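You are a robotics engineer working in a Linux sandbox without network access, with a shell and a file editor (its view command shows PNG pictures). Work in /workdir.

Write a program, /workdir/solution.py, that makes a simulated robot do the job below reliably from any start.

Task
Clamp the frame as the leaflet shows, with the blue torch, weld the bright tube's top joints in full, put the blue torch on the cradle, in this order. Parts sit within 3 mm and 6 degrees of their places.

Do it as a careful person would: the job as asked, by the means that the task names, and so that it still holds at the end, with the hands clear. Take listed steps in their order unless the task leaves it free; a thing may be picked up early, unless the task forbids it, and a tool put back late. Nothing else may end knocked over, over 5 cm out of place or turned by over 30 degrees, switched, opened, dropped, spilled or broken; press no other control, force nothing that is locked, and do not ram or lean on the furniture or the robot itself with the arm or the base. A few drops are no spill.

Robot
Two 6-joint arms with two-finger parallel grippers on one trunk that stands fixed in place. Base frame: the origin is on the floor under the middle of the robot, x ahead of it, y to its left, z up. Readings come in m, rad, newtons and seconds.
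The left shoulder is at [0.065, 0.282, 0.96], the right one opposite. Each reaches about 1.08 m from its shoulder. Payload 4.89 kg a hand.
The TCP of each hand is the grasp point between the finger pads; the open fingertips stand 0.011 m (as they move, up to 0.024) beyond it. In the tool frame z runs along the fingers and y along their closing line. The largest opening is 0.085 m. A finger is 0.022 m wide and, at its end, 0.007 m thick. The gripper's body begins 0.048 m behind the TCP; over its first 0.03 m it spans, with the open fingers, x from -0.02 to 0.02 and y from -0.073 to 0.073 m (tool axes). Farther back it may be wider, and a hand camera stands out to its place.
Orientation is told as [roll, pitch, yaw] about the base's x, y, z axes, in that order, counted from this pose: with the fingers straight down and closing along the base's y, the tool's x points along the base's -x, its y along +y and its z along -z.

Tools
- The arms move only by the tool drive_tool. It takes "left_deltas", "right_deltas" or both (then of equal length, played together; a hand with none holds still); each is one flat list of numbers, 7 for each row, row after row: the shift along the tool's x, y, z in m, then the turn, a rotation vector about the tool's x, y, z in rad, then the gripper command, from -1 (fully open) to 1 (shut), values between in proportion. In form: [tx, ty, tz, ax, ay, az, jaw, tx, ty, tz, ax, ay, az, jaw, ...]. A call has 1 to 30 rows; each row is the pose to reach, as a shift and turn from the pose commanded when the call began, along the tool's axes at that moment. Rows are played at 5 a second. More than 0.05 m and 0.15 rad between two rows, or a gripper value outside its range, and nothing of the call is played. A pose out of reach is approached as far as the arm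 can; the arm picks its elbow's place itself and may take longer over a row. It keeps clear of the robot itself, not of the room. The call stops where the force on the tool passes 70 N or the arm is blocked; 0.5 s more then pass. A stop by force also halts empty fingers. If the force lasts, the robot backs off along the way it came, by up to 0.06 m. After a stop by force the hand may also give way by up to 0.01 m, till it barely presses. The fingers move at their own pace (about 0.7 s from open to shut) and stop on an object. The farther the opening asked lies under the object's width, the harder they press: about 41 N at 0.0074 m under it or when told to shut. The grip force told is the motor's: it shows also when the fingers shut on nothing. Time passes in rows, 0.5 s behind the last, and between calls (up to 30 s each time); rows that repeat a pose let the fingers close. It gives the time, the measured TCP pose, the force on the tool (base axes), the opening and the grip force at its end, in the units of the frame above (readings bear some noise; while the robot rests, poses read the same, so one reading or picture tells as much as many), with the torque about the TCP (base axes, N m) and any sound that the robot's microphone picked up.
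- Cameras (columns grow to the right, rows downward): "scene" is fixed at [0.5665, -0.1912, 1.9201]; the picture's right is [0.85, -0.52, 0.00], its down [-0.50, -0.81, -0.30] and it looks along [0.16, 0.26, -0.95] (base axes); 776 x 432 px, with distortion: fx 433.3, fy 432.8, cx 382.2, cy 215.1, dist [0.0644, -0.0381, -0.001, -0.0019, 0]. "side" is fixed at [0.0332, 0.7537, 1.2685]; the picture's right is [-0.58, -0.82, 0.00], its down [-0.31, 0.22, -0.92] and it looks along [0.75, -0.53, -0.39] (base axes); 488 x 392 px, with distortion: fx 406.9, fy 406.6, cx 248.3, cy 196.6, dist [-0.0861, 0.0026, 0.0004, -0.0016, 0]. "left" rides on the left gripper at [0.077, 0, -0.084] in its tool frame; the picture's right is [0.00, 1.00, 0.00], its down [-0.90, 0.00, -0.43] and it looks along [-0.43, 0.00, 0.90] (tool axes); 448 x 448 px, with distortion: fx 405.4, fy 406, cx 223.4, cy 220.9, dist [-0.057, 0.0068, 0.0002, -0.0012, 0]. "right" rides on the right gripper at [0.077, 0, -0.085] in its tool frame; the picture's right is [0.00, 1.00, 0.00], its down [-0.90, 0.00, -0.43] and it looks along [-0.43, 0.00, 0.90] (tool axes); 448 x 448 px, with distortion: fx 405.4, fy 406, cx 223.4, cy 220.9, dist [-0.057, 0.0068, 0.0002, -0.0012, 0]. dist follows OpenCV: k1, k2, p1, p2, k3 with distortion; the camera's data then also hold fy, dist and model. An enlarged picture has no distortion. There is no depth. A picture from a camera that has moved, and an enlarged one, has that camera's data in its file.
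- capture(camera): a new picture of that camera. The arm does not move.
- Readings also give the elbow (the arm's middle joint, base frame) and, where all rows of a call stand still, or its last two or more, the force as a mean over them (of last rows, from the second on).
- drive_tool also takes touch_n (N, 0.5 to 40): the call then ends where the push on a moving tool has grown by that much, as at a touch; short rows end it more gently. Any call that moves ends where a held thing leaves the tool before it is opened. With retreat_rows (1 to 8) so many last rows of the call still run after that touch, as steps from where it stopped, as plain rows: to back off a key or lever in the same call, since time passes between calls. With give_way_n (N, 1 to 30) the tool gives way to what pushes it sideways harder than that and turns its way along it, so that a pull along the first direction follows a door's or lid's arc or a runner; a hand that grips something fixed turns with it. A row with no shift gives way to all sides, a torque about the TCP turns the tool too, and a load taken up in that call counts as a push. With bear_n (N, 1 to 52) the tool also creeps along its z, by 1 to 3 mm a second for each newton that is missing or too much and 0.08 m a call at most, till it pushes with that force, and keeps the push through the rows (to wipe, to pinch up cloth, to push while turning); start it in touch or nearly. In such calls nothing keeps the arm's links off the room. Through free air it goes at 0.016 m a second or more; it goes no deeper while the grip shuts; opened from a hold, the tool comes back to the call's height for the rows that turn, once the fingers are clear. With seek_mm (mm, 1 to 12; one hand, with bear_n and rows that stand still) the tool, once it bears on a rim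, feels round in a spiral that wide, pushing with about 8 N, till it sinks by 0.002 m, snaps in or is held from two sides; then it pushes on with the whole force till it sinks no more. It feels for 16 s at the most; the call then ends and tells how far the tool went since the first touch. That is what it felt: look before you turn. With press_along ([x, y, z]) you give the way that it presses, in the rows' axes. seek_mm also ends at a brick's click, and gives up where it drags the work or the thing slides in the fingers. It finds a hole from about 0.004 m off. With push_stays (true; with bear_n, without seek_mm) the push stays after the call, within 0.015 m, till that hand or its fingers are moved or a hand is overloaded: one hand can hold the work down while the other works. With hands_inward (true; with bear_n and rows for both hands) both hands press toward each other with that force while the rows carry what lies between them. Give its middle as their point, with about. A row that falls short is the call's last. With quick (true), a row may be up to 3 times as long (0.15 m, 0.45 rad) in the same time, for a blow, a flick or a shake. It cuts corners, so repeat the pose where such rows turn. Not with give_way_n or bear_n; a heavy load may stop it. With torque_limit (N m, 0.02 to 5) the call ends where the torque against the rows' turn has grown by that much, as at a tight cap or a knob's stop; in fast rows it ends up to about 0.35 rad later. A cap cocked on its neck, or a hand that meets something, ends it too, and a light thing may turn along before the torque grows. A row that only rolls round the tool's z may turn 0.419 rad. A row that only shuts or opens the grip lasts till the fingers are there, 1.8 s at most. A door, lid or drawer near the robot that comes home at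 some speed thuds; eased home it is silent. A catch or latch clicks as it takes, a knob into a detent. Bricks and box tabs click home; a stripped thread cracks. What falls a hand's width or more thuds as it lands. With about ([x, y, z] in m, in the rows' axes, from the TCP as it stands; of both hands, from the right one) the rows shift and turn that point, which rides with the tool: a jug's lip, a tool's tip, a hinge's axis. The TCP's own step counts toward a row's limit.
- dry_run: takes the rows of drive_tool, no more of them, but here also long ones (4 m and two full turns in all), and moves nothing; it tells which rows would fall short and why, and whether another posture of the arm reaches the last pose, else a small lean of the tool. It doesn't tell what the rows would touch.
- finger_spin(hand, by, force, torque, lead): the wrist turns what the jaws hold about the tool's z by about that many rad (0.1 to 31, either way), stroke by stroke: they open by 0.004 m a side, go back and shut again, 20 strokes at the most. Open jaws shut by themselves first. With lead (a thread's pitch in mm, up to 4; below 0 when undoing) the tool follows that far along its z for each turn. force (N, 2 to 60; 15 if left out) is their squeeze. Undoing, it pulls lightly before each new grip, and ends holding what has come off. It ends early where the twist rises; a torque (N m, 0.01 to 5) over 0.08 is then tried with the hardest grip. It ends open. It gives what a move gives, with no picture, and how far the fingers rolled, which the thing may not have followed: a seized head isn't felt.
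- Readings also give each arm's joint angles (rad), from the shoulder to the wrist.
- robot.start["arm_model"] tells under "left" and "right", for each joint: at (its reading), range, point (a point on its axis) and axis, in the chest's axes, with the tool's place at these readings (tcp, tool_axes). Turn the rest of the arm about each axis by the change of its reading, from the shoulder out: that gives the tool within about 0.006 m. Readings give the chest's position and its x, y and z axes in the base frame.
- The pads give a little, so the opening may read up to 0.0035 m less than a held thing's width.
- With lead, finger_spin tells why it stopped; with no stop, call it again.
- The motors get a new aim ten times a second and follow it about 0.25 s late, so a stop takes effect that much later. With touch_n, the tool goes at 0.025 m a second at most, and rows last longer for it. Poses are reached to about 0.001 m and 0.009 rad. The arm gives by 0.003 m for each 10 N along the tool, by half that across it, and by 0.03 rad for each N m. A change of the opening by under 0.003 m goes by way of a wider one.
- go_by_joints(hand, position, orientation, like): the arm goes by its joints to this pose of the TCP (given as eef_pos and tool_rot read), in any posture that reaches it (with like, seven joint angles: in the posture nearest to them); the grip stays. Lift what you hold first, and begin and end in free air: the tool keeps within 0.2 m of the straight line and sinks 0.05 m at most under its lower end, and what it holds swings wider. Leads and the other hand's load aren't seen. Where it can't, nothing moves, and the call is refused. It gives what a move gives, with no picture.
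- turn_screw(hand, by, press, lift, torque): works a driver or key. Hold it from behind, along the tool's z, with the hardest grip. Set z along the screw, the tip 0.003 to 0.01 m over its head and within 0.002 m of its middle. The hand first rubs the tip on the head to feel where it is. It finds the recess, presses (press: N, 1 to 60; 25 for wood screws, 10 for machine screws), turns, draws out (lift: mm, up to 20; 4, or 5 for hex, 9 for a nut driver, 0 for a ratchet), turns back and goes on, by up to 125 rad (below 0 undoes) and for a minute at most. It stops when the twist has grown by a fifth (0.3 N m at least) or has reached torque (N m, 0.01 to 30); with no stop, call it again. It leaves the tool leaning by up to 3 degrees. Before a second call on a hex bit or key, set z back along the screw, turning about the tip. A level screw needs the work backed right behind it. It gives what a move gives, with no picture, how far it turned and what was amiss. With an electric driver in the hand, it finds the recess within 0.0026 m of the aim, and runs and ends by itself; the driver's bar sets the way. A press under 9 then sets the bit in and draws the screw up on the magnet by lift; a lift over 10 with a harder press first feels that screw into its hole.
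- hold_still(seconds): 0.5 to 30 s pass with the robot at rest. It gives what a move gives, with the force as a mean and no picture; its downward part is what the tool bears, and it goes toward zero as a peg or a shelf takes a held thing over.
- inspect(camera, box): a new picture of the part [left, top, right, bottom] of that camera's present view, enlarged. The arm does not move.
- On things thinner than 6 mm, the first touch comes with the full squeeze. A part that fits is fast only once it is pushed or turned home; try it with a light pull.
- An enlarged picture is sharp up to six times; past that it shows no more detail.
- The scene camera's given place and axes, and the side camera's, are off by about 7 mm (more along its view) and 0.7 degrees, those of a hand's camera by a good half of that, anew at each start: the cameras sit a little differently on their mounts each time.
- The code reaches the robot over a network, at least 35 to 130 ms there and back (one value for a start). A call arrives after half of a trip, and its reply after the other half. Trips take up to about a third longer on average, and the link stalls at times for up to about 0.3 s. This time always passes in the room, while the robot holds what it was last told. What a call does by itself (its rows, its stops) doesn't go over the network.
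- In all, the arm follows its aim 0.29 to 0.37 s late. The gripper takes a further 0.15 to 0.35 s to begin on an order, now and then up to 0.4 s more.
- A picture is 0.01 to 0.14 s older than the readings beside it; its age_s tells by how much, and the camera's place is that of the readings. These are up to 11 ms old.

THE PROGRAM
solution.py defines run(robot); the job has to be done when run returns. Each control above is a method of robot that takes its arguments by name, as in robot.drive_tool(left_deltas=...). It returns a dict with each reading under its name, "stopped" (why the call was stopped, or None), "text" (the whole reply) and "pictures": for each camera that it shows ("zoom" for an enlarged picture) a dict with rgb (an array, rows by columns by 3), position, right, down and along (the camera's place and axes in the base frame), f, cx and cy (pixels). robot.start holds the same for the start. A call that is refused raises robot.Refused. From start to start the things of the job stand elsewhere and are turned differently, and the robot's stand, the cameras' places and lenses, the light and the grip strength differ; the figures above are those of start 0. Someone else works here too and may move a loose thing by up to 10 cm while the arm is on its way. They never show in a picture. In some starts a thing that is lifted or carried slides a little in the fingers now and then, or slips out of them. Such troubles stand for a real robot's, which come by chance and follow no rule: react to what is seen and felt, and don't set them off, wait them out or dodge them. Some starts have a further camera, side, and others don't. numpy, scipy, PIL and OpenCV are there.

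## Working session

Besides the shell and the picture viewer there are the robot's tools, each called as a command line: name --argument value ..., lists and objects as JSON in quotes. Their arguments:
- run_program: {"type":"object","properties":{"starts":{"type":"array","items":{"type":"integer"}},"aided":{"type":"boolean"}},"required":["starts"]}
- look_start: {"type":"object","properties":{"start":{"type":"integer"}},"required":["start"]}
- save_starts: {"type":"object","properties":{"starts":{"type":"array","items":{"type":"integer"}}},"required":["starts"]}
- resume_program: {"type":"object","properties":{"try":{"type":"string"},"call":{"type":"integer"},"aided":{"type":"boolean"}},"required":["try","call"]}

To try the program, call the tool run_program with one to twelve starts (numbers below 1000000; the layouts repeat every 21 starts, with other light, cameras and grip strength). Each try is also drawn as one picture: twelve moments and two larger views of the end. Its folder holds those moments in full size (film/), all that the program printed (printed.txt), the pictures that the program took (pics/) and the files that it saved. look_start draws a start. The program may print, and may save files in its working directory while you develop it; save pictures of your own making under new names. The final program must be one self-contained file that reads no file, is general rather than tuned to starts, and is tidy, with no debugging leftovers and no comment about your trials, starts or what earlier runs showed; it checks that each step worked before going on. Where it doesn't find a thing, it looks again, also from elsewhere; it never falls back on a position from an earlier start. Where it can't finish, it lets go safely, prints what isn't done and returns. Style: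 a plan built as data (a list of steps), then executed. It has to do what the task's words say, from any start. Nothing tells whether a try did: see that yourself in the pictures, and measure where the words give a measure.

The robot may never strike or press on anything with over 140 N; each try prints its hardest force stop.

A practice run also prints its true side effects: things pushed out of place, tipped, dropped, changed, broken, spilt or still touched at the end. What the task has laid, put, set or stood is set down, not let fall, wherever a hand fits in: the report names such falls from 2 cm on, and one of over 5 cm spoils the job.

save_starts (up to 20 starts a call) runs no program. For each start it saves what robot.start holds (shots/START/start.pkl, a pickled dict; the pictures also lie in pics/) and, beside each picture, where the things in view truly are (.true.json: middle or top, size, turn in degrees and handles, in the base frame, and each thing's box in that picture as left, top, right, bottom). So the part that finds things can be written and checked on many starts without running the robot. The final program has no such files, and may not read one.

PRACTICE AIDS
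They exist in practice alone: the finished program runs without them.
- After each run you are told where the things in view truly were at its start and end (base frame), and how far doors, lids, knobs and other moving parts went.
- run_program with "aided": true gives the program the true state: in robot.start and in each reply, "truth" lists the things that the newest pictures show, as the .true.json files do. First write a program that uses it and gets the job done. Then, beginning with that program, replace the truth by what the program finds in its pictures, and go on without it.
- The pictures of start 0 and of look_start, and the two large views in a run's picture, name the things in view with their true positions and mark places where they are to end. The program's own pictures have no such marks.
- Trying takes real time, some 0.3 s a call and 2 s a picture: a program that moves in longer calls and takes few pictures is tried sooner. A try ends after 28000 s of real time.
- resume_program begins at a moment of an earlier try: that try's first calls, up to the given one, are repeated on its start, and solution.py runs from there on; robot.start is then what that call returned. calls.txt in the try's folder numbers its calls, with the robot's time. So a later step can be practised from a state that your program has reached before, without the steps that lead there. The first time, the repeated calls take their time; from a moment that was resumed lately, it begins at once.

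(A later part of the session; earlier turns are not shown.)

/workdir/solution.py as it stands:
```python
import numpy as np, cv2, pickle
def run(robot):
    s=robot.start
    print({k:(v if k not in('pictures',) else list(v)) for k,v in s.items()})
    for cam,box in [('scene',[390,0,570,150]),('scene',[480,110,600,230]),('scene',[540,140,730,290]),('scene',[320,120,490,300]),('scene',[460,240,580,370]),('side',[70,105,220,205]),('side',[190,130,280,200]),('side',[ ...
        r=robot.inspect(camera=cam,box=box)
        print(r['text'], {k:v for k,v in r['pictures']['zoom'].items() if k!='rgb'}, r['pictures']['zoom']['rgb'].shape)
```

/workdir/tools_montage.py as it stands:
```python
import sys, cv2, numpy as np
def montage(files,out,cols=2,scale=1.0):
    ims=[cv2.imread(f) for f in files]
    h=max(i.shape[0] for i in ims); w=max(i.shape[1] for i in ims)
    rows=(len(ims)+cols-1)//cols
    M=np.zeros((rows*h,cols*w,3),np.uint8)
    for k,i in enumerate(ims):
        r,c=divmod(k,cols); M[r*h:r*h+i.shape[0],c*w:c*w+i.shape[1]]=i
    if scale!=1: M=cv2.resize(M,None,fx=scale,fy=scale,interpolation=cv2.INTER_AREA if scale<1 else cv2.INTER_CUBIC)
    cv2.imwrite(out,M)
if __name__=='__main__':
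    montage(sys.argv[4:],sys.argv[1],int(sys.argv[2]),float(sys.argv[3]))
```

View /workdir/m1.png

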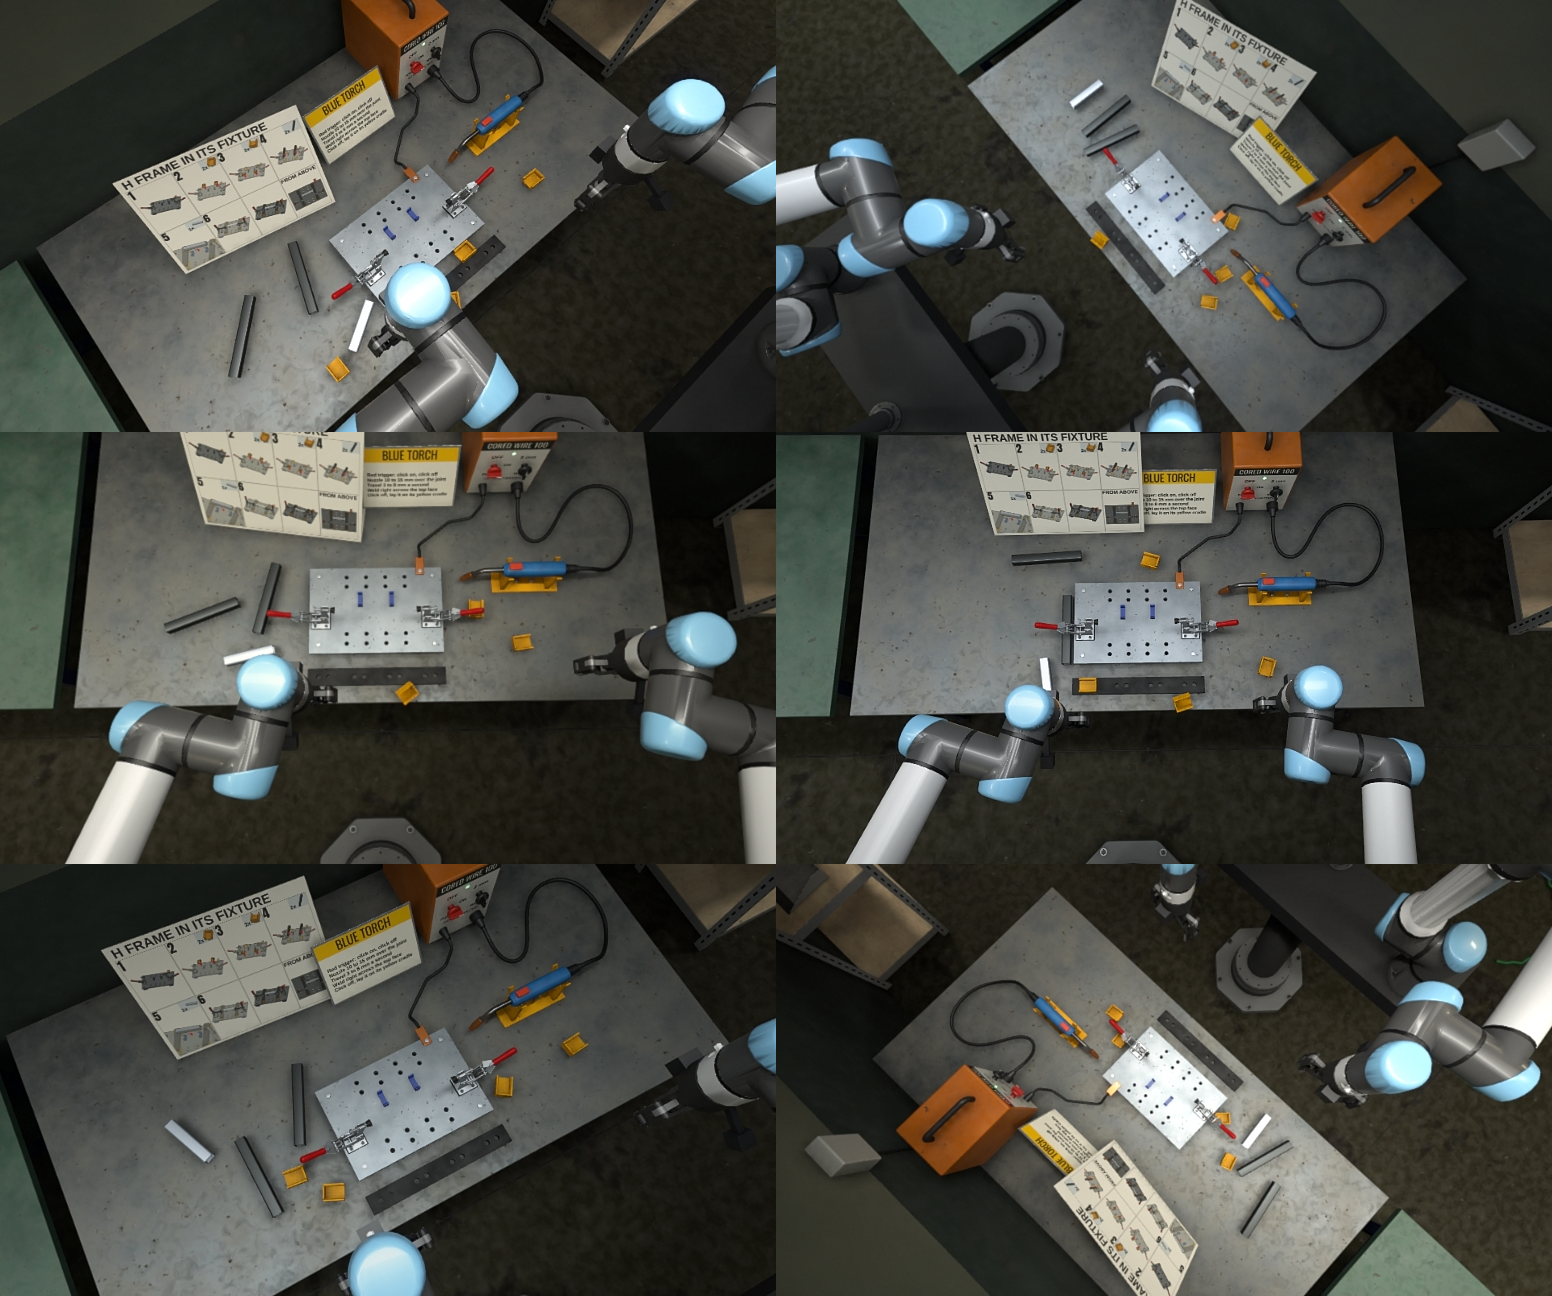

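```bash
cd /workdir; mkdir -p dev; cat > dev/lib0.py <<'E'
import numpy as np, cv2, pickle
from scipy.spatial.transform import Rotation as Rot
R0=np.diag([-1.,1.,-1.])
def rpy2R(r): return Rot.from_euler('xyz',r).as_matrix()@R0
def R2rpy(R): return Rot.from_matrix(R@R0).as_euler('xyz')
def RR(roll=0,pitch=0,yaw=0): return rpy2R(np.radians([roll,pitch,yaw]))
class Bot:
    def __init__(s,robot):
        s.r=robot; s.last=robot.start; s.jaw={h:(-1. if robot.start[h+'_opening']>0.08 else 1.) for h in('left','right')}; s.n=0
    def pose(s,h): return np.array(s.last[h+'_eef_pos']),rpy2R(s.last[h+'_tool_rot'])
    def upd(s,r):
        if 'left_eef_pos' in r: s.last=r
        return r
    def show(s,h,tag=''):
        l=s.last; print(tag,'t',l['t'],h,l[h+'_eef_pos'],np.round(np.degrees(l[h+'_tool_rot']),2).tolist(),'F',l[h+'_ft_force'],'T',l[h+'_wrist_torque'],'op',l[h+'_opening'],l[h+'_grip_force'],'stop',l['stopped'],[x for x in l['text'].split('\n') if not x.startswith(('left_','right_','t:','chest'))])
    def move(s,h,p=None,R=None,jaw=None,step=0.04,astep=0.12,extra=0,**kw):
        p0,Ra=s.pose(h)
        p=p0 if p is None else np.array(p,float); R=Ra if R is None else R
        if jaw is not None: s.jaw[h]=jaw
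        d=Ra.T@(p-p0); a=Rot.from_matrix(Ra.T@R).as_rotvec()
        n=int(max(1,np.ceil(np.linalg.norm(d)/step),np.ceil(np.linalg.norm(a)/astep)))
        if n>30-extra:
            m=30
            rows=[[*(d*k/n),*(a*k/n),s.jaw[h]] for k in range(1,m+1)]
            r=s.upd(s.r.drive_tool(**{h+'_deltas':[float(x) for row in rows for x in row]},**kw))
            if r['stopped']: return r
            return s.move(h,p,R,jaw,step,astep,extra,**kw)
        rows=[[*(d*k/n),*(a*k/n),s.jaw[h]] for k in range(1,n+1)]
        rows+=[rows[-1]]*extra
        return s.upd(s.r.drive_tool(**{h+'_deltas':[float(x) for row in rows for x in row]},**kw))
    def grip(s,h,jaw):
        s.jaw[h]=jaw
        return s.upd(s.r.drive_tool(**{h+'_deltas':[0,0,0,0,0,0,float(jaw)]*2}))
    def look(s,h,target,dist,R):
        "put camera so that target is on its axis"
        cam=np.array([0.077,0,-0.084]); ax=np.array([-0.43,0,0.9026])
        return s.move(h,np.array(target)-R@(cam+dist*ax),R)
    def zoom(s,cam,target,size):
        c=s.r.capture(camera=cam)['pictures'][cam] if cam not in s.last.get('pictures',{}) else s.last['pictures'][cam]
        d=np.array(target)-c['position']; z=d@c['along']
        u=c['cx']+c['f']*(d@c['right'])/z; v=c['cy']+c['f']*(d@c['down'])/z; w=c['f']*size/z/2
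        H,W=c['rgb'].shape[:2]
        return s.r.inspect(camera=cam,box=[int(max(0,u-w)),int(max(0,v-w)),int(min(W,u+w)),int(min(H,v+w))])
E
cat > dev/e1.py <<'E'
def run(robot):
    b=Bot(robot)
    for box in [[180,0,285,58],[265,0,370,58],[180,50,285,112],[265,50,370,112],[315,60,370,105],[360,5,465,80]]:
        r=robot.inspect(camera='scene',box=box)
    r=b.move('left',[0.75,0.2,1.1],RR(0,-30,0)); b.show('left'); print(list(r), list(r['pictures']))
    r=b.move('left',[0.9,0.2,1.1],RR(0,-20,0)); b.show('left')
    for i in range(4):
      for j in range(2):
        robot.inspect(camera='left',box=[i*100,120+j*140,i*100+148,120+j*140+148])
E
cat dev/lib0.py dev/e1.py > solution.py
```

```text
(no output)
```

run_program --starts '[3]' --aided true

```text
start 3: the program ran to its end; ended at 5 s after 16 calls; force stops 0; side effects: none; picture: runs/003_start3/film.png
truly, at the start (base frame, m): yellow nest middle [0.65, 0.198, 0.754], turned 61.0 degrees; yellow nest middle [0.634, -0.073, 0.754], turned 37.0 degrees; yellow nest middle [0.755, -0.37, 0.756], turned -172.0 degrees; yellow nest middle [0.846, -0.257, 0.756], turned -93.0 degrees; dark beam middle [0.884, 0.282, 0.752], turned 167.0 degrees; dark beam middle [0.84, 0.445, 0.752], turned -68.0 degrees; bright tube middle [0.734, 0.322, 0.752], turned 103.0 degrees; blue torch middle [0.925, -0.359, 0.806], turned -90.0 degrees; cradle top [0.925, -0.37, 0.813], turned -90.0 degrees; left fixture clamp arm middle [0.817, 0.118, 0.861], turned to 80.0 degrees (shut -2.0, open 82.0); left fixture clamp lever middle [0.817, 0.213, 0.833], turned to 60.0 degrees (shut 0.0, open 60.0); blue torch trigger middle [0.925, -0.34, 0.853], slid to -0.0 (shut 0.0, open 0.005); right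 fixture clamp lever middle [0.817, -0.213, 0.833], turned to 60.0 degrees (shut 0.0, open 60.0); right fixture clamp arm middle [0.817, -0.118, 0.861], turned to 80.0 degrees (shut -2.0, open 82.0)
truly, at the end (base frame, m): yellow nest middle [0.65, 0.198, 0.754], turned 61.0 degrees; yellow nest middle [0.634, -0.073, 0.754], turned 37.0 degrees; yellow nest middle [0.755, -0.37, 0.756], turned -172.0 degrees; yellow nest middle [0.846, -0.257, 0.756], turned -93.0 degrees; dark beam middle [0.884, 0.282, 0.752], turned 167.0 degrees; dark beam middle [0.84, 0.445, 0.752], turned -68.0 degrees; bright tube middle [0.734, 0.322, 0.752], turned 103.0 degrees; blue torch middle [0.925, -0.359, 0.806], turned -90.0 degrees; cradle top [0.925, -0.37, 0.813], turned -90.0 degrees; left fixture clamp arm middle [0.817, 0.118, 0.861], turned to 80.0 degrees (shut -2.0, open 82.0); left fixture clamp lever middle [0.817, 0.213, 0.833], turned to 60.0 degrees (shut 0.0, open 60.0); blue torch trigger middle [0.925, -0.34, 0.853], slid to -0.0 (shut 0.0, open 0.005); right fixture clamp lever middle [0.817, -0.213, 0.833], turned to 60.0 degrees (shut 0.0, open 60.0); leaflet middle [1.163, 0.233, 0.872], turned -98.0 degrees; right fixture clamp arm middle [0.817, -0.118, 0.861], turned to 80.0 degrees (shut -2.0, open 82.0)
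truly, parts that move: left fixture clamp arm turns from -2 (shut) to 82 (open) degrees: 80 at the start, 80 to 80 on the way, 80 at the end; left fixture clamp lever turns from 0 (shut) to 60 (open) degrees: 60 at the start, 60 to 60 on the way, 60 at the end; blue torch trigger slides from 0 (shut) to 5 (open) mm: -0 at the start, -0 to -0 on the way, -0 at the end; right fixture clamp lever turns from 0 (shut) to 60 (open) degrees: 60 at the start, 60 to 60 on the way, 60 at the end; right fixture clamp arm turns from -2 (shut) to 82 (open) degrees: 80 at the start, 80 to 80 on the way, 80 at the end
 t 2.4 left [0.7492, 0.1985, 1.0976] [-0.17, -29.62, 0.0] F [-0.1, 0.1, -0.3] T [-0.02, 0.0, 0.01] op 0.0851 0.1 stop None ["left joints allow a turn about the tool's z of: [3.142, -2.793]"]
['stopped', 'text', 't', 'left_eef_pos', 'left_tool_rot', 'left_ft_force', 'left_wrist_torque', 'left_opening', 'left_grip_force', 'left_joint angles', 'left_elbow', 'right_eef_pos', 'right_tool_rot', 'right_ft_force', 'right_wrist_torque', 'right_opening', 'right_grip_force', 'right_joint angles', 'right_elbow', "left joints allow a turn about the tool's z of", 'chest position', 'chest axes', 'truth', 'pictures'] []
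 t 4.0 left [0.9017, 0.2024, 1.1047] [0.29, -20.28, -0.11] F [-0.3, -1.0, -0.1] T [0.03, 0.02, -0.01] op 0.0851 0.1 stop None ["left joints allow a turn about the tool's z of: [3.142, -2.967]"]
```

```bash
cd /workdir; ls runs/003_start3/pics; python3 tools_montage.py m1.png 2 1 runs/003_start3/pics/00{1,2,3,4,5,6}_zoom.png;  python3 tools_montage.py m2.png 4 1 $(ls runs/003_start3/pics/*zoom.png | tail -8)
```

```text
000_left.json
000_left.png
000_right.json
000_right.png
000_scene.json
000_scene.png
000_side.json
000_side.png
001_zoom.json
001_zoom.png
002_zoom.json
002_zoom.png
003_zoom.json
003_zoom.png
004_zoom.json
004_zoom.png
005_zoom.json
005_zoom.png
006_zoom.json
006_zoom.png
009_zoom.json
009_zoom.png
010_zoom.json
010_zoom.png
011_zoom.json
011_zoom.png
012_zoom.json
012_zoom.png
013_zoom.json
013_zoom.png
014_zoom.json
014_zoom.png
015_zoom.json
015_zoom.png
016_zoom.json
016_zoom.png
```

View /workdir/m1.png

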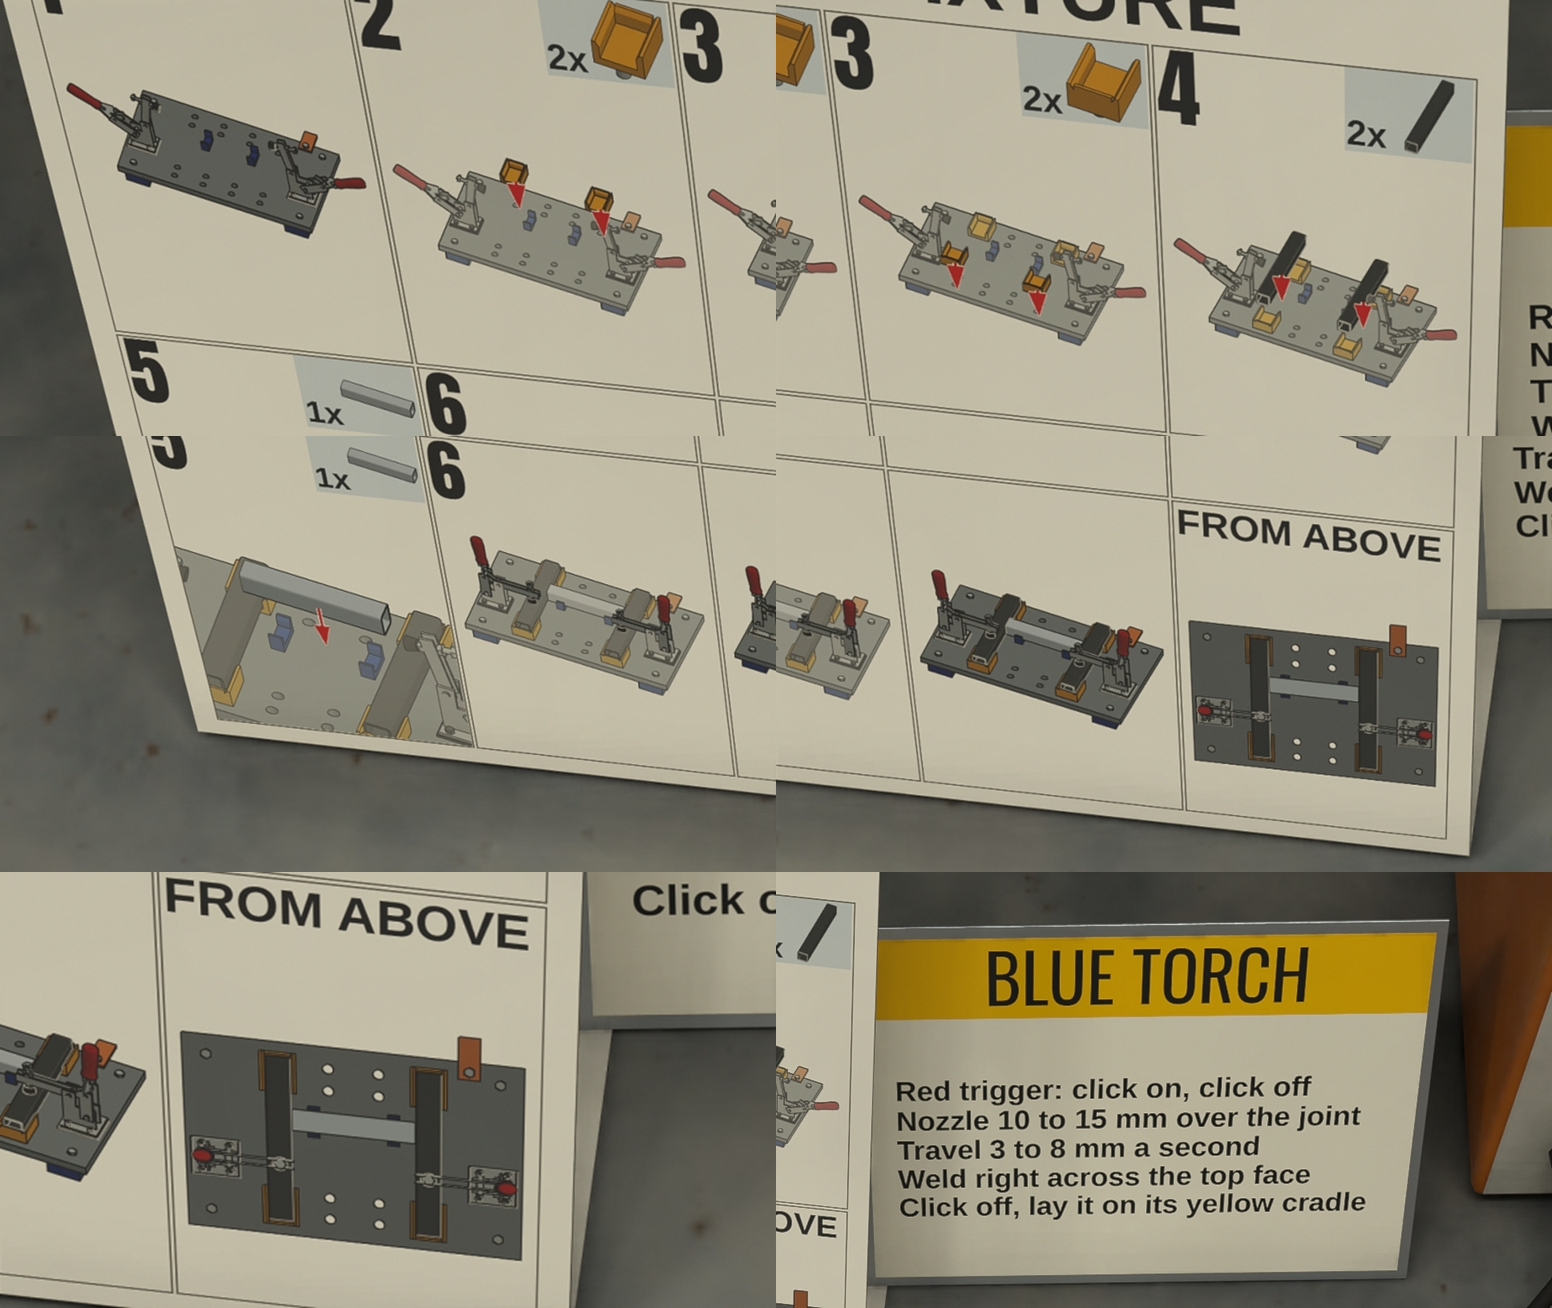

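View /workdir/m2.png

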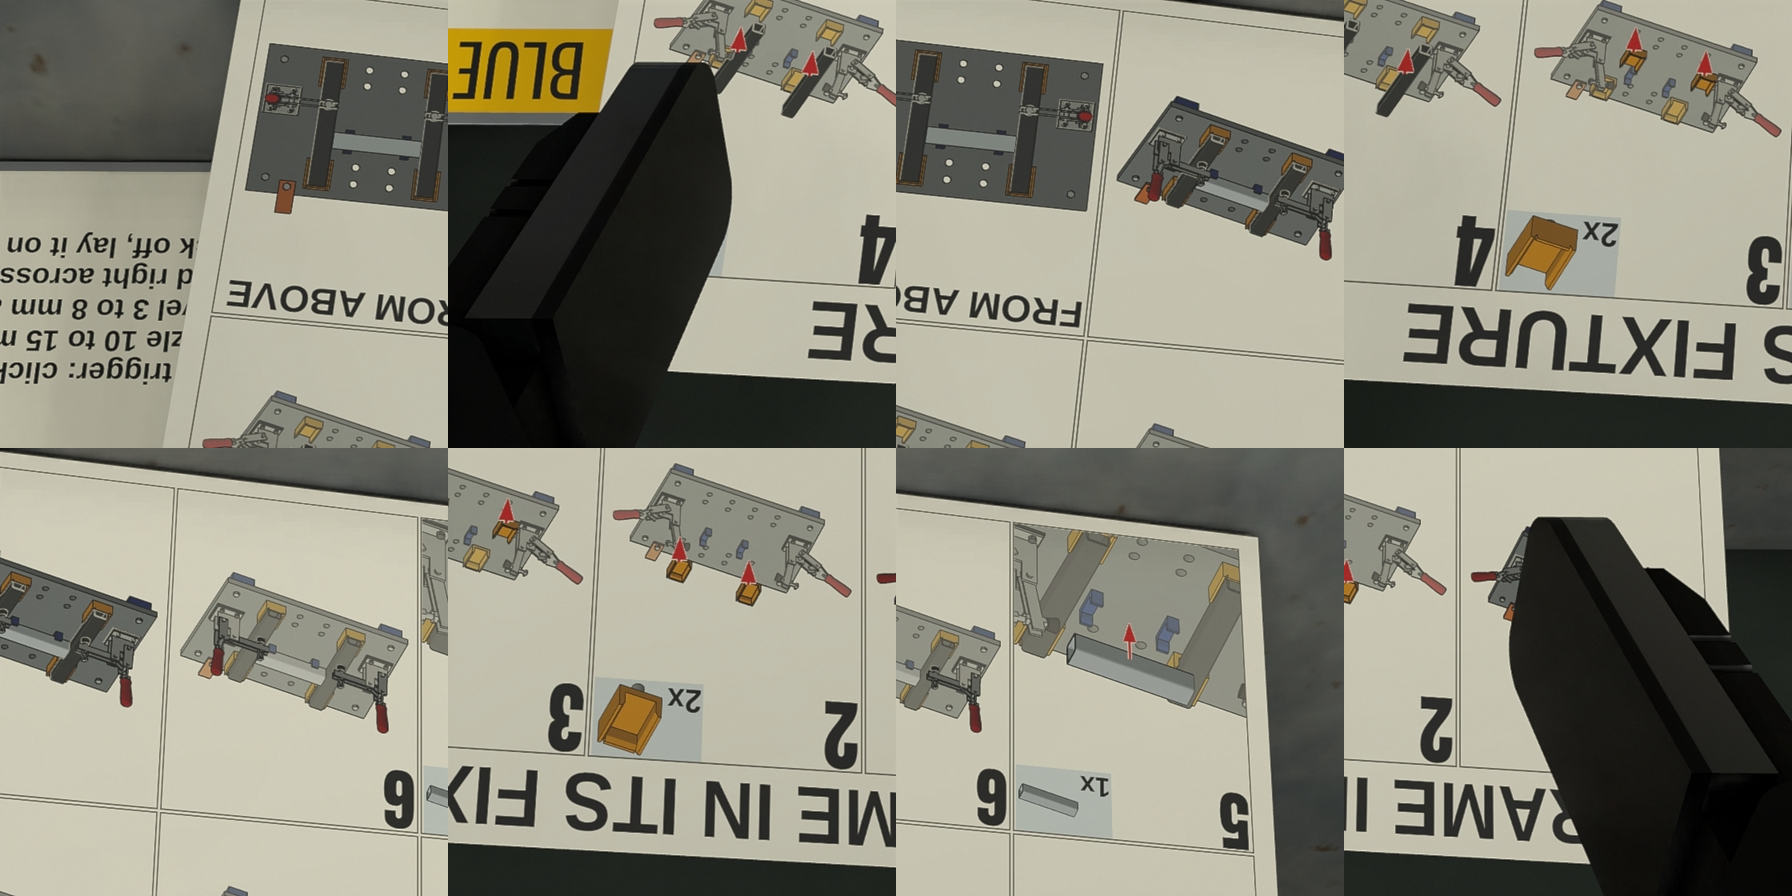

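```bash
cd /workdir; cat > dev/e2.py <<'E'
def run(robot):
    b=Bot(robot)
    def shot(h,t,dist,R,sizes=()):
        b.look(h,t,dist,R); b.show(h)
        r=robot.capture(camera=h); b.last['pictures']=r['pictures']
        for s in sizes: b.zoom(h,t,s)
    # start 9
    shot('left',[0.676,0.187,0.76],0.25,RR(0,25,0))
    shot('left',[0.676,0.232,0.76],0.22,RR(0,25,0),[0.08])
    shot('left',[0.676,0.142,0.76],0.22,RR(0,25,0),[0.08])
    shot('left',[0.676,0.232,0.76],0.25,RR(0,-15,0),[0.08])
    shot('left',[0.85,0.1,0.77],0.40,RR(0,10,0))
    shot('left',[0.817,0.26,0.82],0.30,RR(0,-25,0),[0.2])
    shot('left',[0.88,0.1,0.78],0.30,RR(0,-15,0),[0.12])
    b.move('left',[0.6,0.35,1.1],RR())
    shot('right',[0.835,-0.19,0.755],0.28,RR(0,-10,0),[0.08])
    shot('right',[0.925,-0.25,0.81],0.36,RR(0,-30,0))
    shot('right',[0.925,-0.17,0.81],0.30,RR(0,-35,0),[0.16])
    shot('right',[0.925,-0.33,0.81],0.30,RR(0,-35,0),[0.16])
    shot('right',[0.925,-0.25,0.81],0.36,RR(0,10,0))
    shot('right',[0.656,-0.232,0.755],0.25,RR(0,-30,0),[0.08])
E
cat dev/lib0.py dev/e2.py > solution.py
```

```text
(no output)
```

run_program --starts '[9]' --aided true

```text
start 9: the program ran to its end; ended at 31 s after 36 calls; force stops 0; side effects: none; picture: runs/004_start9/film.png
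truly, at the start (base frame, m): yellow nest middle [0.676, 0.232, 0.757], turned 0.0 degrees; yellow nest middle [0.676, 0.142, 0.757], turned 0.0 degrees; yellow nest middle [0.656, -0.232, 0.756], turned -108.0 degrees; yellow nest middle [0.835, -0.19, 0.756], turned 104.0 degrees; dark beam middle [0.905, 0.372, 0.752], turned -156.0 degrees; dark beam middle [0.762, 0.513, 0.752], turned 97.0 degrees; bright tube middle [0.72, 0.337, 0.752], turned -159.0 degrees; blue torch middle [0.925, -0.259, 0.806], turned -90.0 degrees; cradle top [0.925, -0.27, 0.813], turned -90.0 degrees; left fixture clamp arm middle [0.817, 0.218, 0.861], turned to 80.0 degrees (shut -2.0, open 82.0); left fixture clamp lever middle [0.817, 0.313, 0.833], turned to 60.0 degrees (shut 0.0, open 60.0); right fixture clamp arm middle [0.817, -0.018, 0.861], turned to 80.0 degrees (shut -2.0, open 82.0); right fixture clamp lever middle [0.817, -0.113, 0.833], turned to 60.0 degrees (shut 0.0, open 60.0)
truly, at the end (base frame, m): yellow nest middle [0.676, 0.232, 0.757], turned 0.0 degrees; yellow nest middle [0.676, 0.142, 0.757], turned 0.0 degrees; yellow nest middle [0.656, -0.232, 0.756], turned -108.0 degrees; yellow nest middle [0.835, -0.19, 0.756], turned 104.0 degrees; dark beam middle [0.905, 0.372, 0.752], turned -156.0 degrees; dark beam middle [0.762, 0.513, 0.752], turned 97.0 degrees; bright tube middle [0.72, 0.337, 0.752], turned -159.0 degrees; blue torch middle [0.925, -0.259, 0.806], turned -90.0 degrees; cradle top [0.925, -0.27, 0.813], turned -90.0 degrees; right fixture clamp lever middle [0.817, -0.113, 0.833], turned to 60.0 degrees (shut 0.0, open 60.0); right fixture clamp arm middle [0.817, -0.018, 0.861], turned to 80.0 degrees (shut -2.0, open 82.0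); left fixture clamp lever middle [0.817, 0.313, 0.833], turned to 60.0 degrees (shut 0.0, open 60.0); left fixture clamp arm middle [0.817, 0.218, 0.861], turned to 80.0 degrees (shut -2.0, open 82.0); blue torch trigger middle [0.925, -0.24, 0.853], slid to -0.0 (shut 0.0, open 0.005)
truly, parts that move: left fixture clamp arm turns from -2 (shut) to 82 (open) degrees: 80 at the start, 80 to 80 on the way, 80 at the end; left fixture clamp lever turns from 0 (shut) to 60 (open) degrees: 60 at the start, 60 to 60 on the way, 60 at the end; right fixture clamp arm turns from -2 (shut) to 82 (open) degrees: 80 at the start, 80 to 80 on the way, 80 at the end; right fixture clamp lever turns from 0 (shut) to 60 (open) degrees: 60 at the start, 60 to 60 on the way, 60 at the end; blue torch trigger slides from 0 (shut) to 5 (open) mm: -0 at the start, -0 to -0 on the way, -0 at the end; orange welder switch turns from 0 (shut) to 90 (open) degrees: 90 at the start, 90 to 90 on the way, 90 at the end; orange welder dial turns from -120 (shut) to 120 (open) degrees: -0 at the start, -0 to -0 on the way, -0 at the end
0.01, 0.01, 0.02] op 0.0852 0.0 stop None ["left joints allow a turn about the tool's z of: [3.142, -2.967]"]
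 t 4.6 left [0.708, 0.142, 0.8712] [0.4, 24.92, 0.4] F [-0.2, 0.5, 0.0] T [0.01, 0.03, 0.02] op 0.0852 0.0 stop None ["left joints allow a turn about the tool's z of: [3.142, -2.793]"]
 t 6.6 left [0.6101, 0.2324, 0.8886] [-0.17, -15.18, 0.11] F [-0.2, -0.7, -0.4] T [0.0, 0.0, 0.01] op 0.0852 0.1 stop None ["left joints allow a turn about the tool's z of: [3.142, -2.967]"]
 t 9.3 left [0.8027, 0.1004, 1.0574] [0.11, 9.57, 0.11] F [-0.4, -0.3, -0.2] T [0.01, -0.01, -0.01] op 0.0852 0.0 stop None ['left hand out of reach, approached as far as the arm can: row 8 (row 8: joint 3 at its end (1 is at the shoulder); short by 0.004 m and 0.0 rad)', "left joints allow a turn about the tool's z of: [3.142, -2.793]"]
 t 11.4 left [0.6903, 0.2611, 0.9668] [-0.29, -24.81, -0.11] F [0.2, 0.5, -1.0] T [-0.03, 0.0, 0.01] op 0.0852 0.1 stop None ["left joints allow a turn about the tool's z of: [2.967, -2.967]"]
 t 13.2 left [0.782, 0.0995, 0.9455] [0.29, -14.9, 0.06] F [0.2, 0.1, -0.6] T [0.01, 0.0, 0.02] op 0.0852 0.1 stop None ["left joints allow a turn about the tool's z of: [3.316, -2.793]"]
 t 18.0 right [0.7635, -0.1905, 0.9139] [-0.11, -9.63, -0.11] F [0.0, -0.1, 0.5] T [-0.01, -0.03, 0.04] op 0.0852 0.0 stop None ["right joints allow a turn about the tool's z of: [2.793, -3.142]"]
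 t 20.2 right [0.7354, -0.2508, 0.9783] [0.29, -30.42, 0.0] F [0.1, -0.6, 0.5] T [-0.01, 0.0, 0.0] op 0.0852 0.1 stop None ["right joints allow a turn about the tool's z of: [2.967, -2.967]"]
 t 22.3 right [0.777, -0.169, 0.9342] [-0.17, -34.89, 0.11] F [0.3, 0.0, -1.0] T [0.0, 0.02, -0.01] op 0.0852 0.0 stop None ["right joints allow a turn about the tool's z of: [2.793, -3.142]"]
 t 24.1 right [0.775, -0.3296, 0.9334] [-0.11, -35.01, 0.23] F [-0.2, -0.1, -0.5] T [-0.01, -0.01, 0.0] op 0.0852 0.1 stop None ["right joints allow a turn about the tool's z of: [2.967, -2.967]"]
 t 27.2 right [0.8768, -0.259, 1.046] [0.0, 4.7, -0.11] F [0.7, 0.9, -0.4] T [0.0, 0.01, -0.01] op 0.0852 0.0 stop None ['right hand out of reach, approached as far as the arm can: row 7 (row 7: the arm is stretched; short by 0.022 m and 0.087 rad)', "right joints allow a turn about the tool's z of: [2.967, -2.967]"]
 t 30.8 right [0.5585, -0.2326, 0.8627] [0.29, -29.79, -0.11] F [0.6, -0.1, 0.7] T [0.01, 0.01, 0.02] op 0.0852 0.0 stop None ["right joints allow a turn about the tool's z of: [2.793, -3.142]"]
```

```bash
cd /workdir; ls runs/004_start9/pics/*.png | tail -n +5 | xargs -n1 basename | tr '\n' ' '; F=($(ls runs/004_start9/pics/*.png | tail -n +5)); python3 tools_montage.py m1.png 4 1 ${F[@]:0:12};  python3 tools_montage.py m2.png 4 1 ${F[@]:12:12}
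```

```text
002_left.png 004_left.png 005_zoom.png 007_left.png 008_zoom.png 011_left.png 012_zoom.png 014_left.png 016_left.png 017_zoom.png 020_left.png 021_zoom.png 024_right.png 025_zoom.png 028_right.png 030_right.png 031_zoom.png 033_right.png 034_zoom.png 037_right.png 039_right.png 040_zoom.png 
```

View /workdir/m1.png

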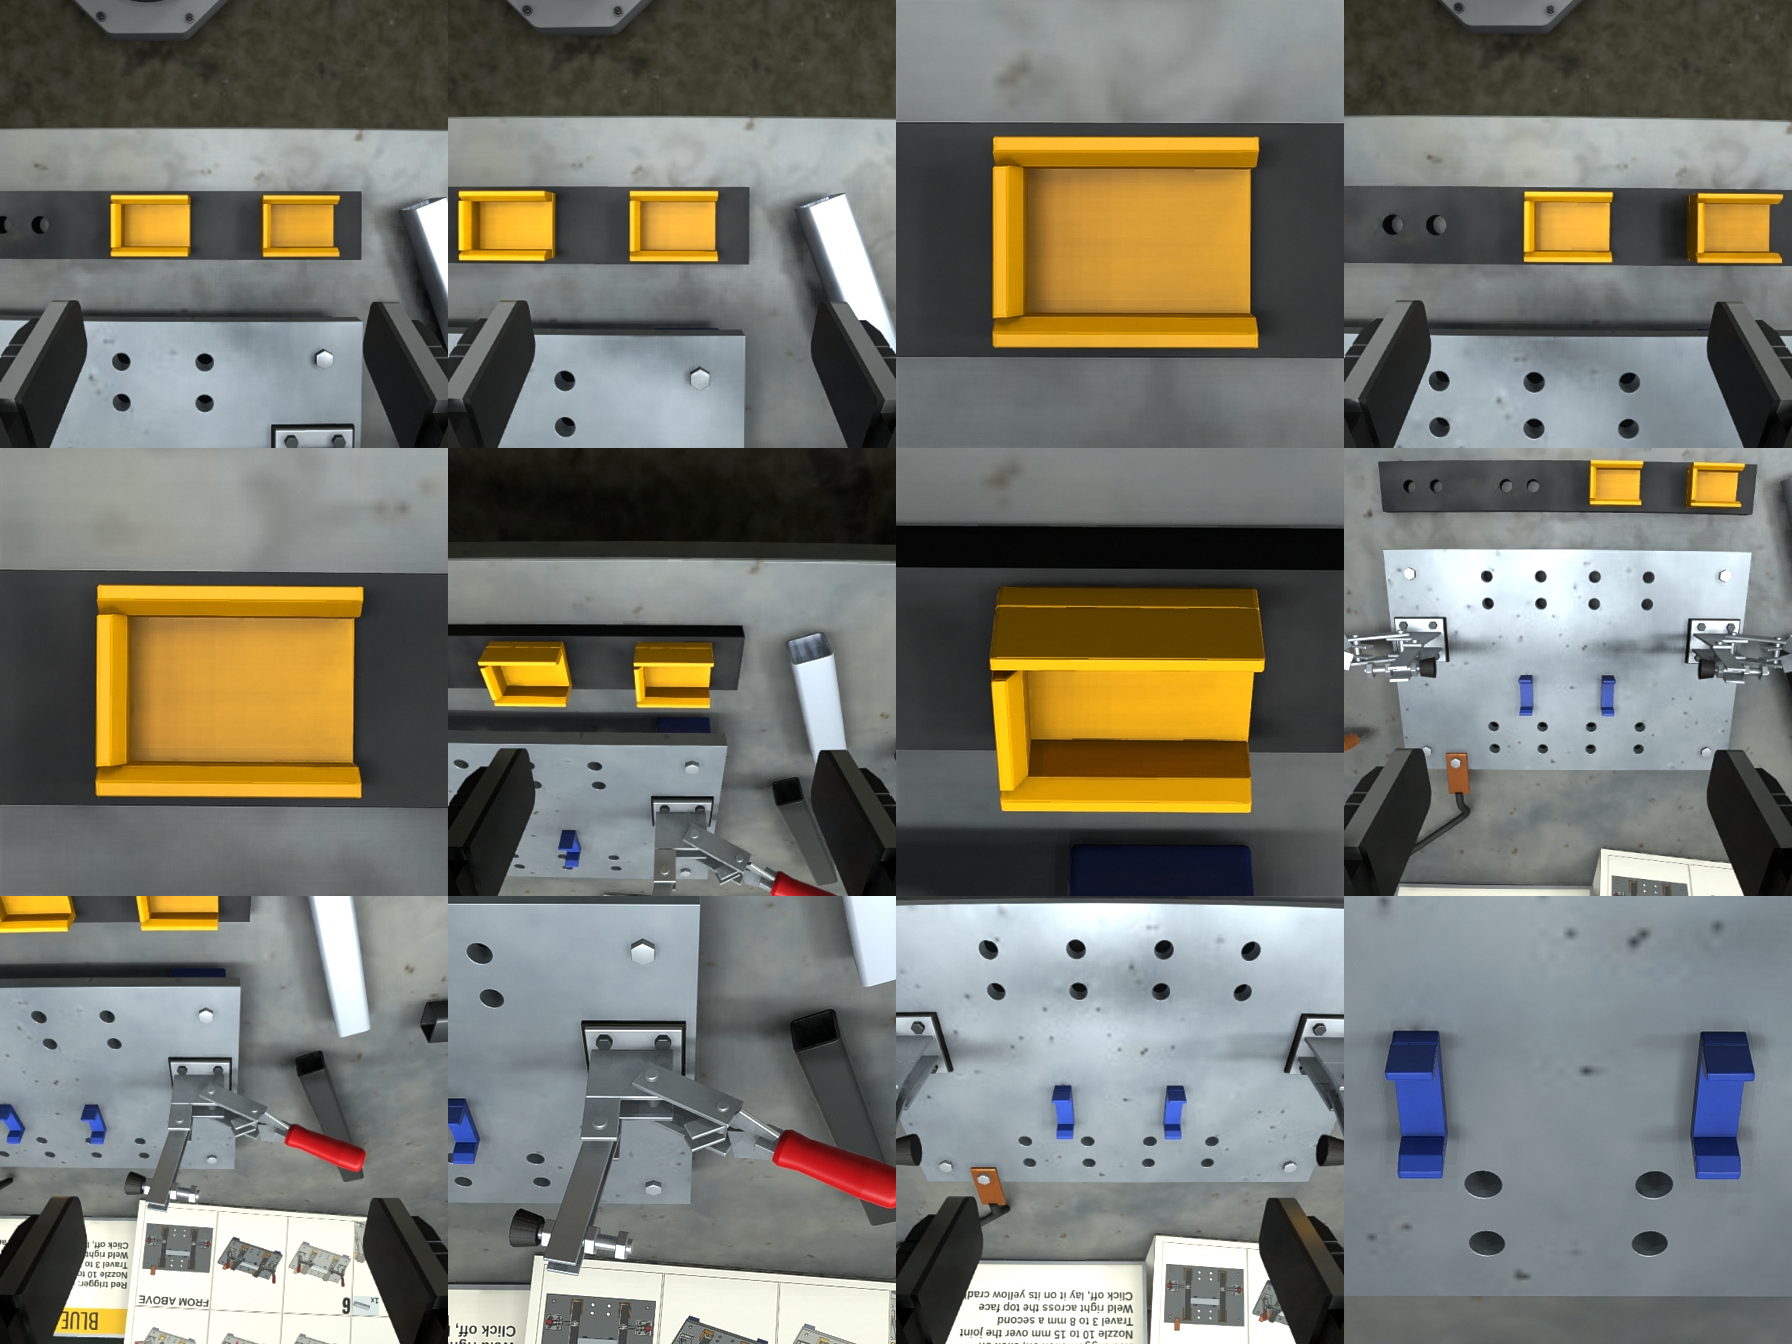

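View /workdir/m2.png

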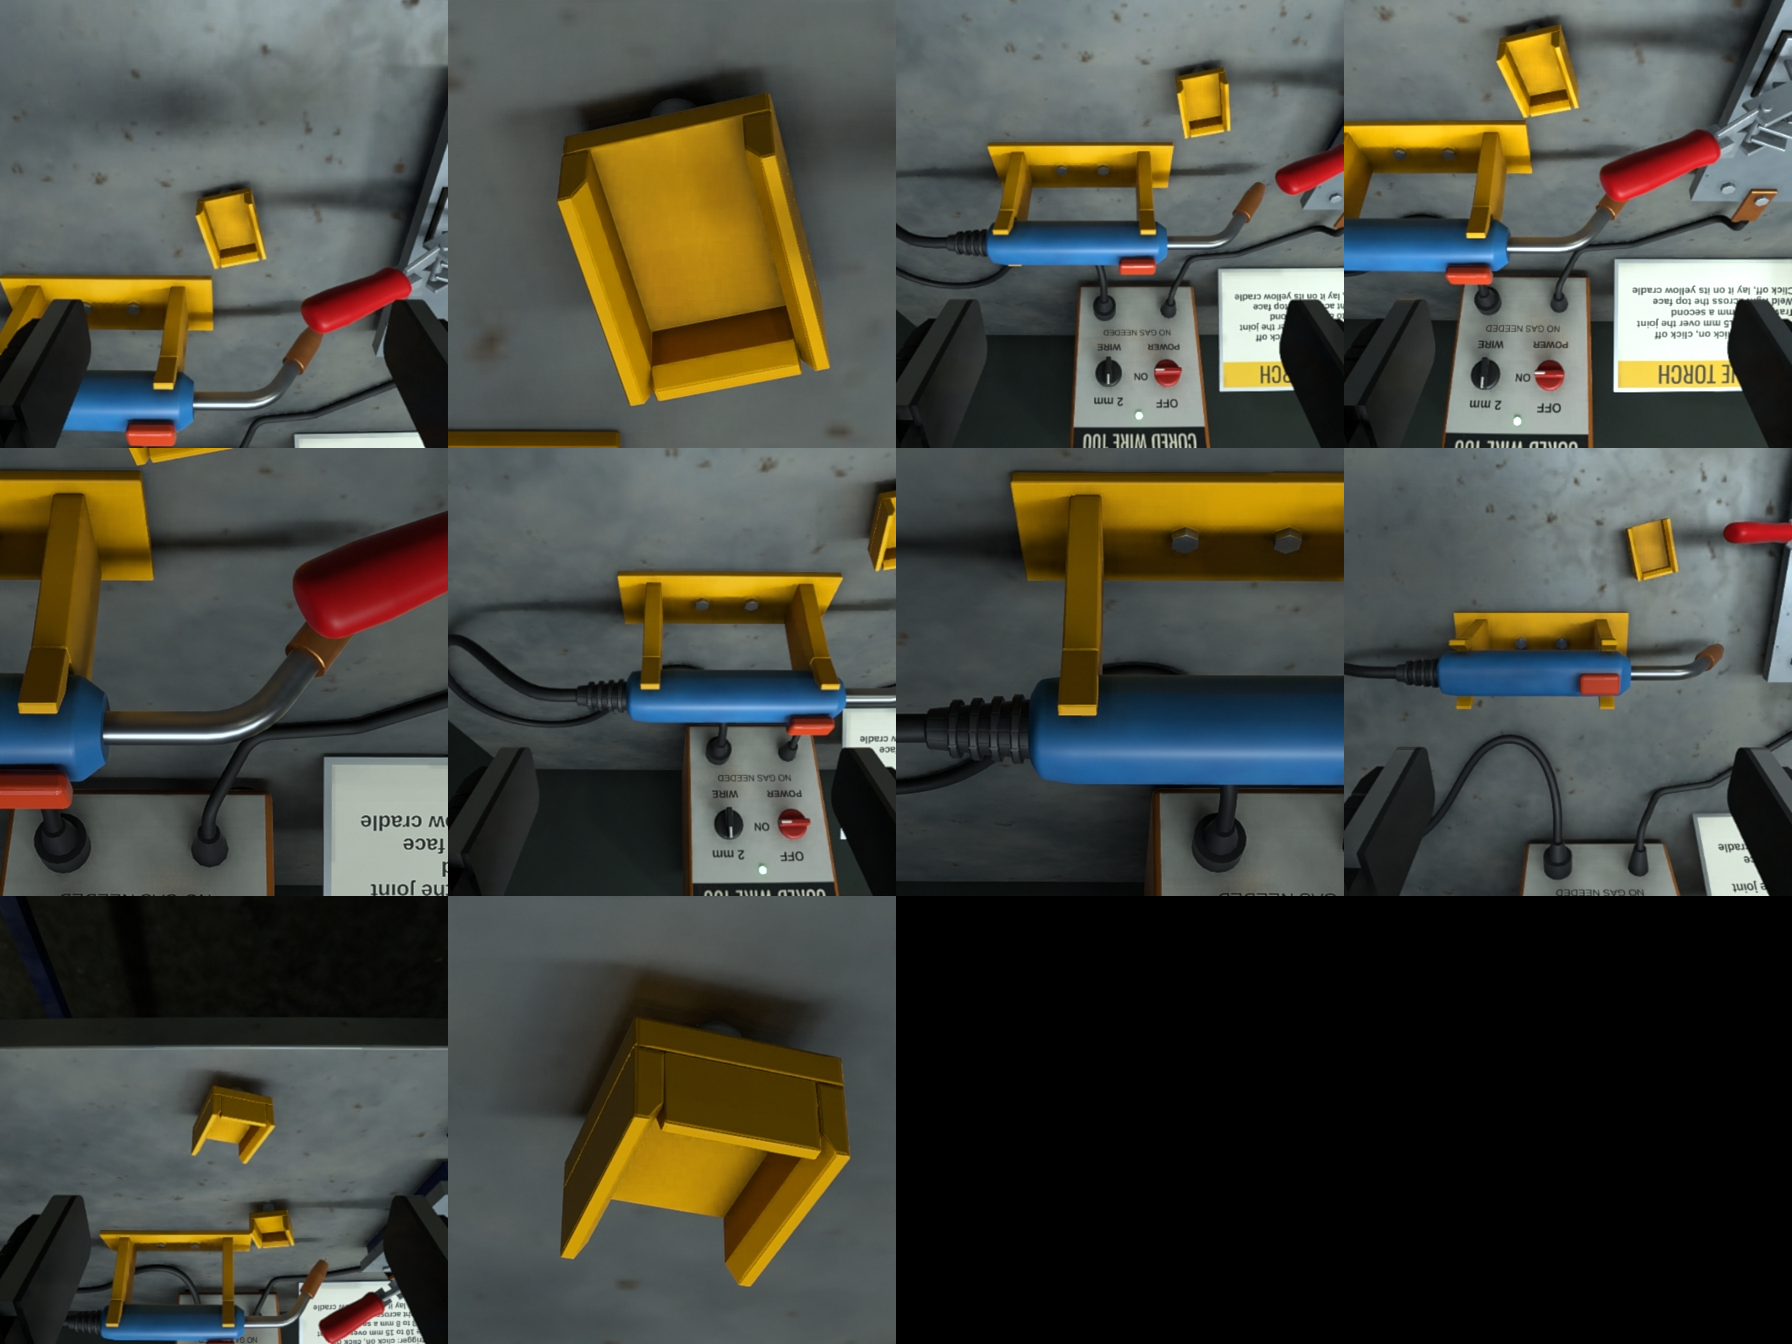

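```bash
cd /workdir; cat > dev/e3.py <<'E'
def run(robot):
    b=Bot(robot)
    log=[]
    def shot(h,t,dist,R,sizes=(),tag=''):
        b.look(h,t,dist,R); b.show(h)
        r=robot.capture(camera=h); b.last['pictures']=r['pictures']
        log.append((h,tag,{k:v for k,v in r.items() if k!='truth'},dict(b.last,pictures=None)))
        for s in sizes:
            if isinstance(s,float): s=(t,s)
            z=b.zoom(h,*s); log.append((h,tag,z,dict(b.last,pictures=None)))
    # precision
    P=np.array([0.75,0.2,1.0]); R=RR(0,-10,20)
    for k in range(5):
        b.move('left',P,R); b.show('left','prec')
    for k in range(2):
        b.upd(robot.hold_still(seconds=0.5)); b.show('left','hold')
    for k in range(6):
        b.upd(robot.drive_tool(left_deltas=[0.0003,0,0,0,0,0,-1])); b.show('left','x.3')
    for k in range(4):
        b.upd(robot.drive_tool(left_deltas=[0,0,0,0,0,0.002,-1])); b.show('left','rz')
    c=[0.85,0.1,0.77]
    b.move('right',[0.55,-0.45,1.1],RR())
    for h,views in [('left',[(0,-5,0),(0,-25,0),(20,-10,0),(-20,-10,0),(0,-15,70),(0,-15,-70),(0,-20,140),(0,-25,-150)]),('right',[(0,-15,0),(20,-20,0),(-20,-25,0),(0,-25,70),(0,-25,-70),(10,-30,-140)])]:
        for ro,pi,ya in views:
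            R=RR(ro,pi,0)@Rot.from_euler('z',-np.radians(ya)).as_matrix()
            if h=='left' and ya==-150: b.look(h,c,0.36,RR(0,-20,0))
            if ya==-70 or ya==140: b.look(h,c,0.36,RR(0,-20,0))
            shot(h,c,0.34,R,[0.28,([0.78,0.1,0.77],0.17),([0.92,0.1,0.77],0.17)],'plate')
        b.move(h,None,RR(0,-20,0))
        b.move(h,[0.55,0.45 if h=='left' else -0.45,1.1],RR())
    pickle.dump(log,open('calib9.pkl','wb'))
E
cat dev/lib0.py dev/e3.py > solution.py
```

```text
(no output)
```

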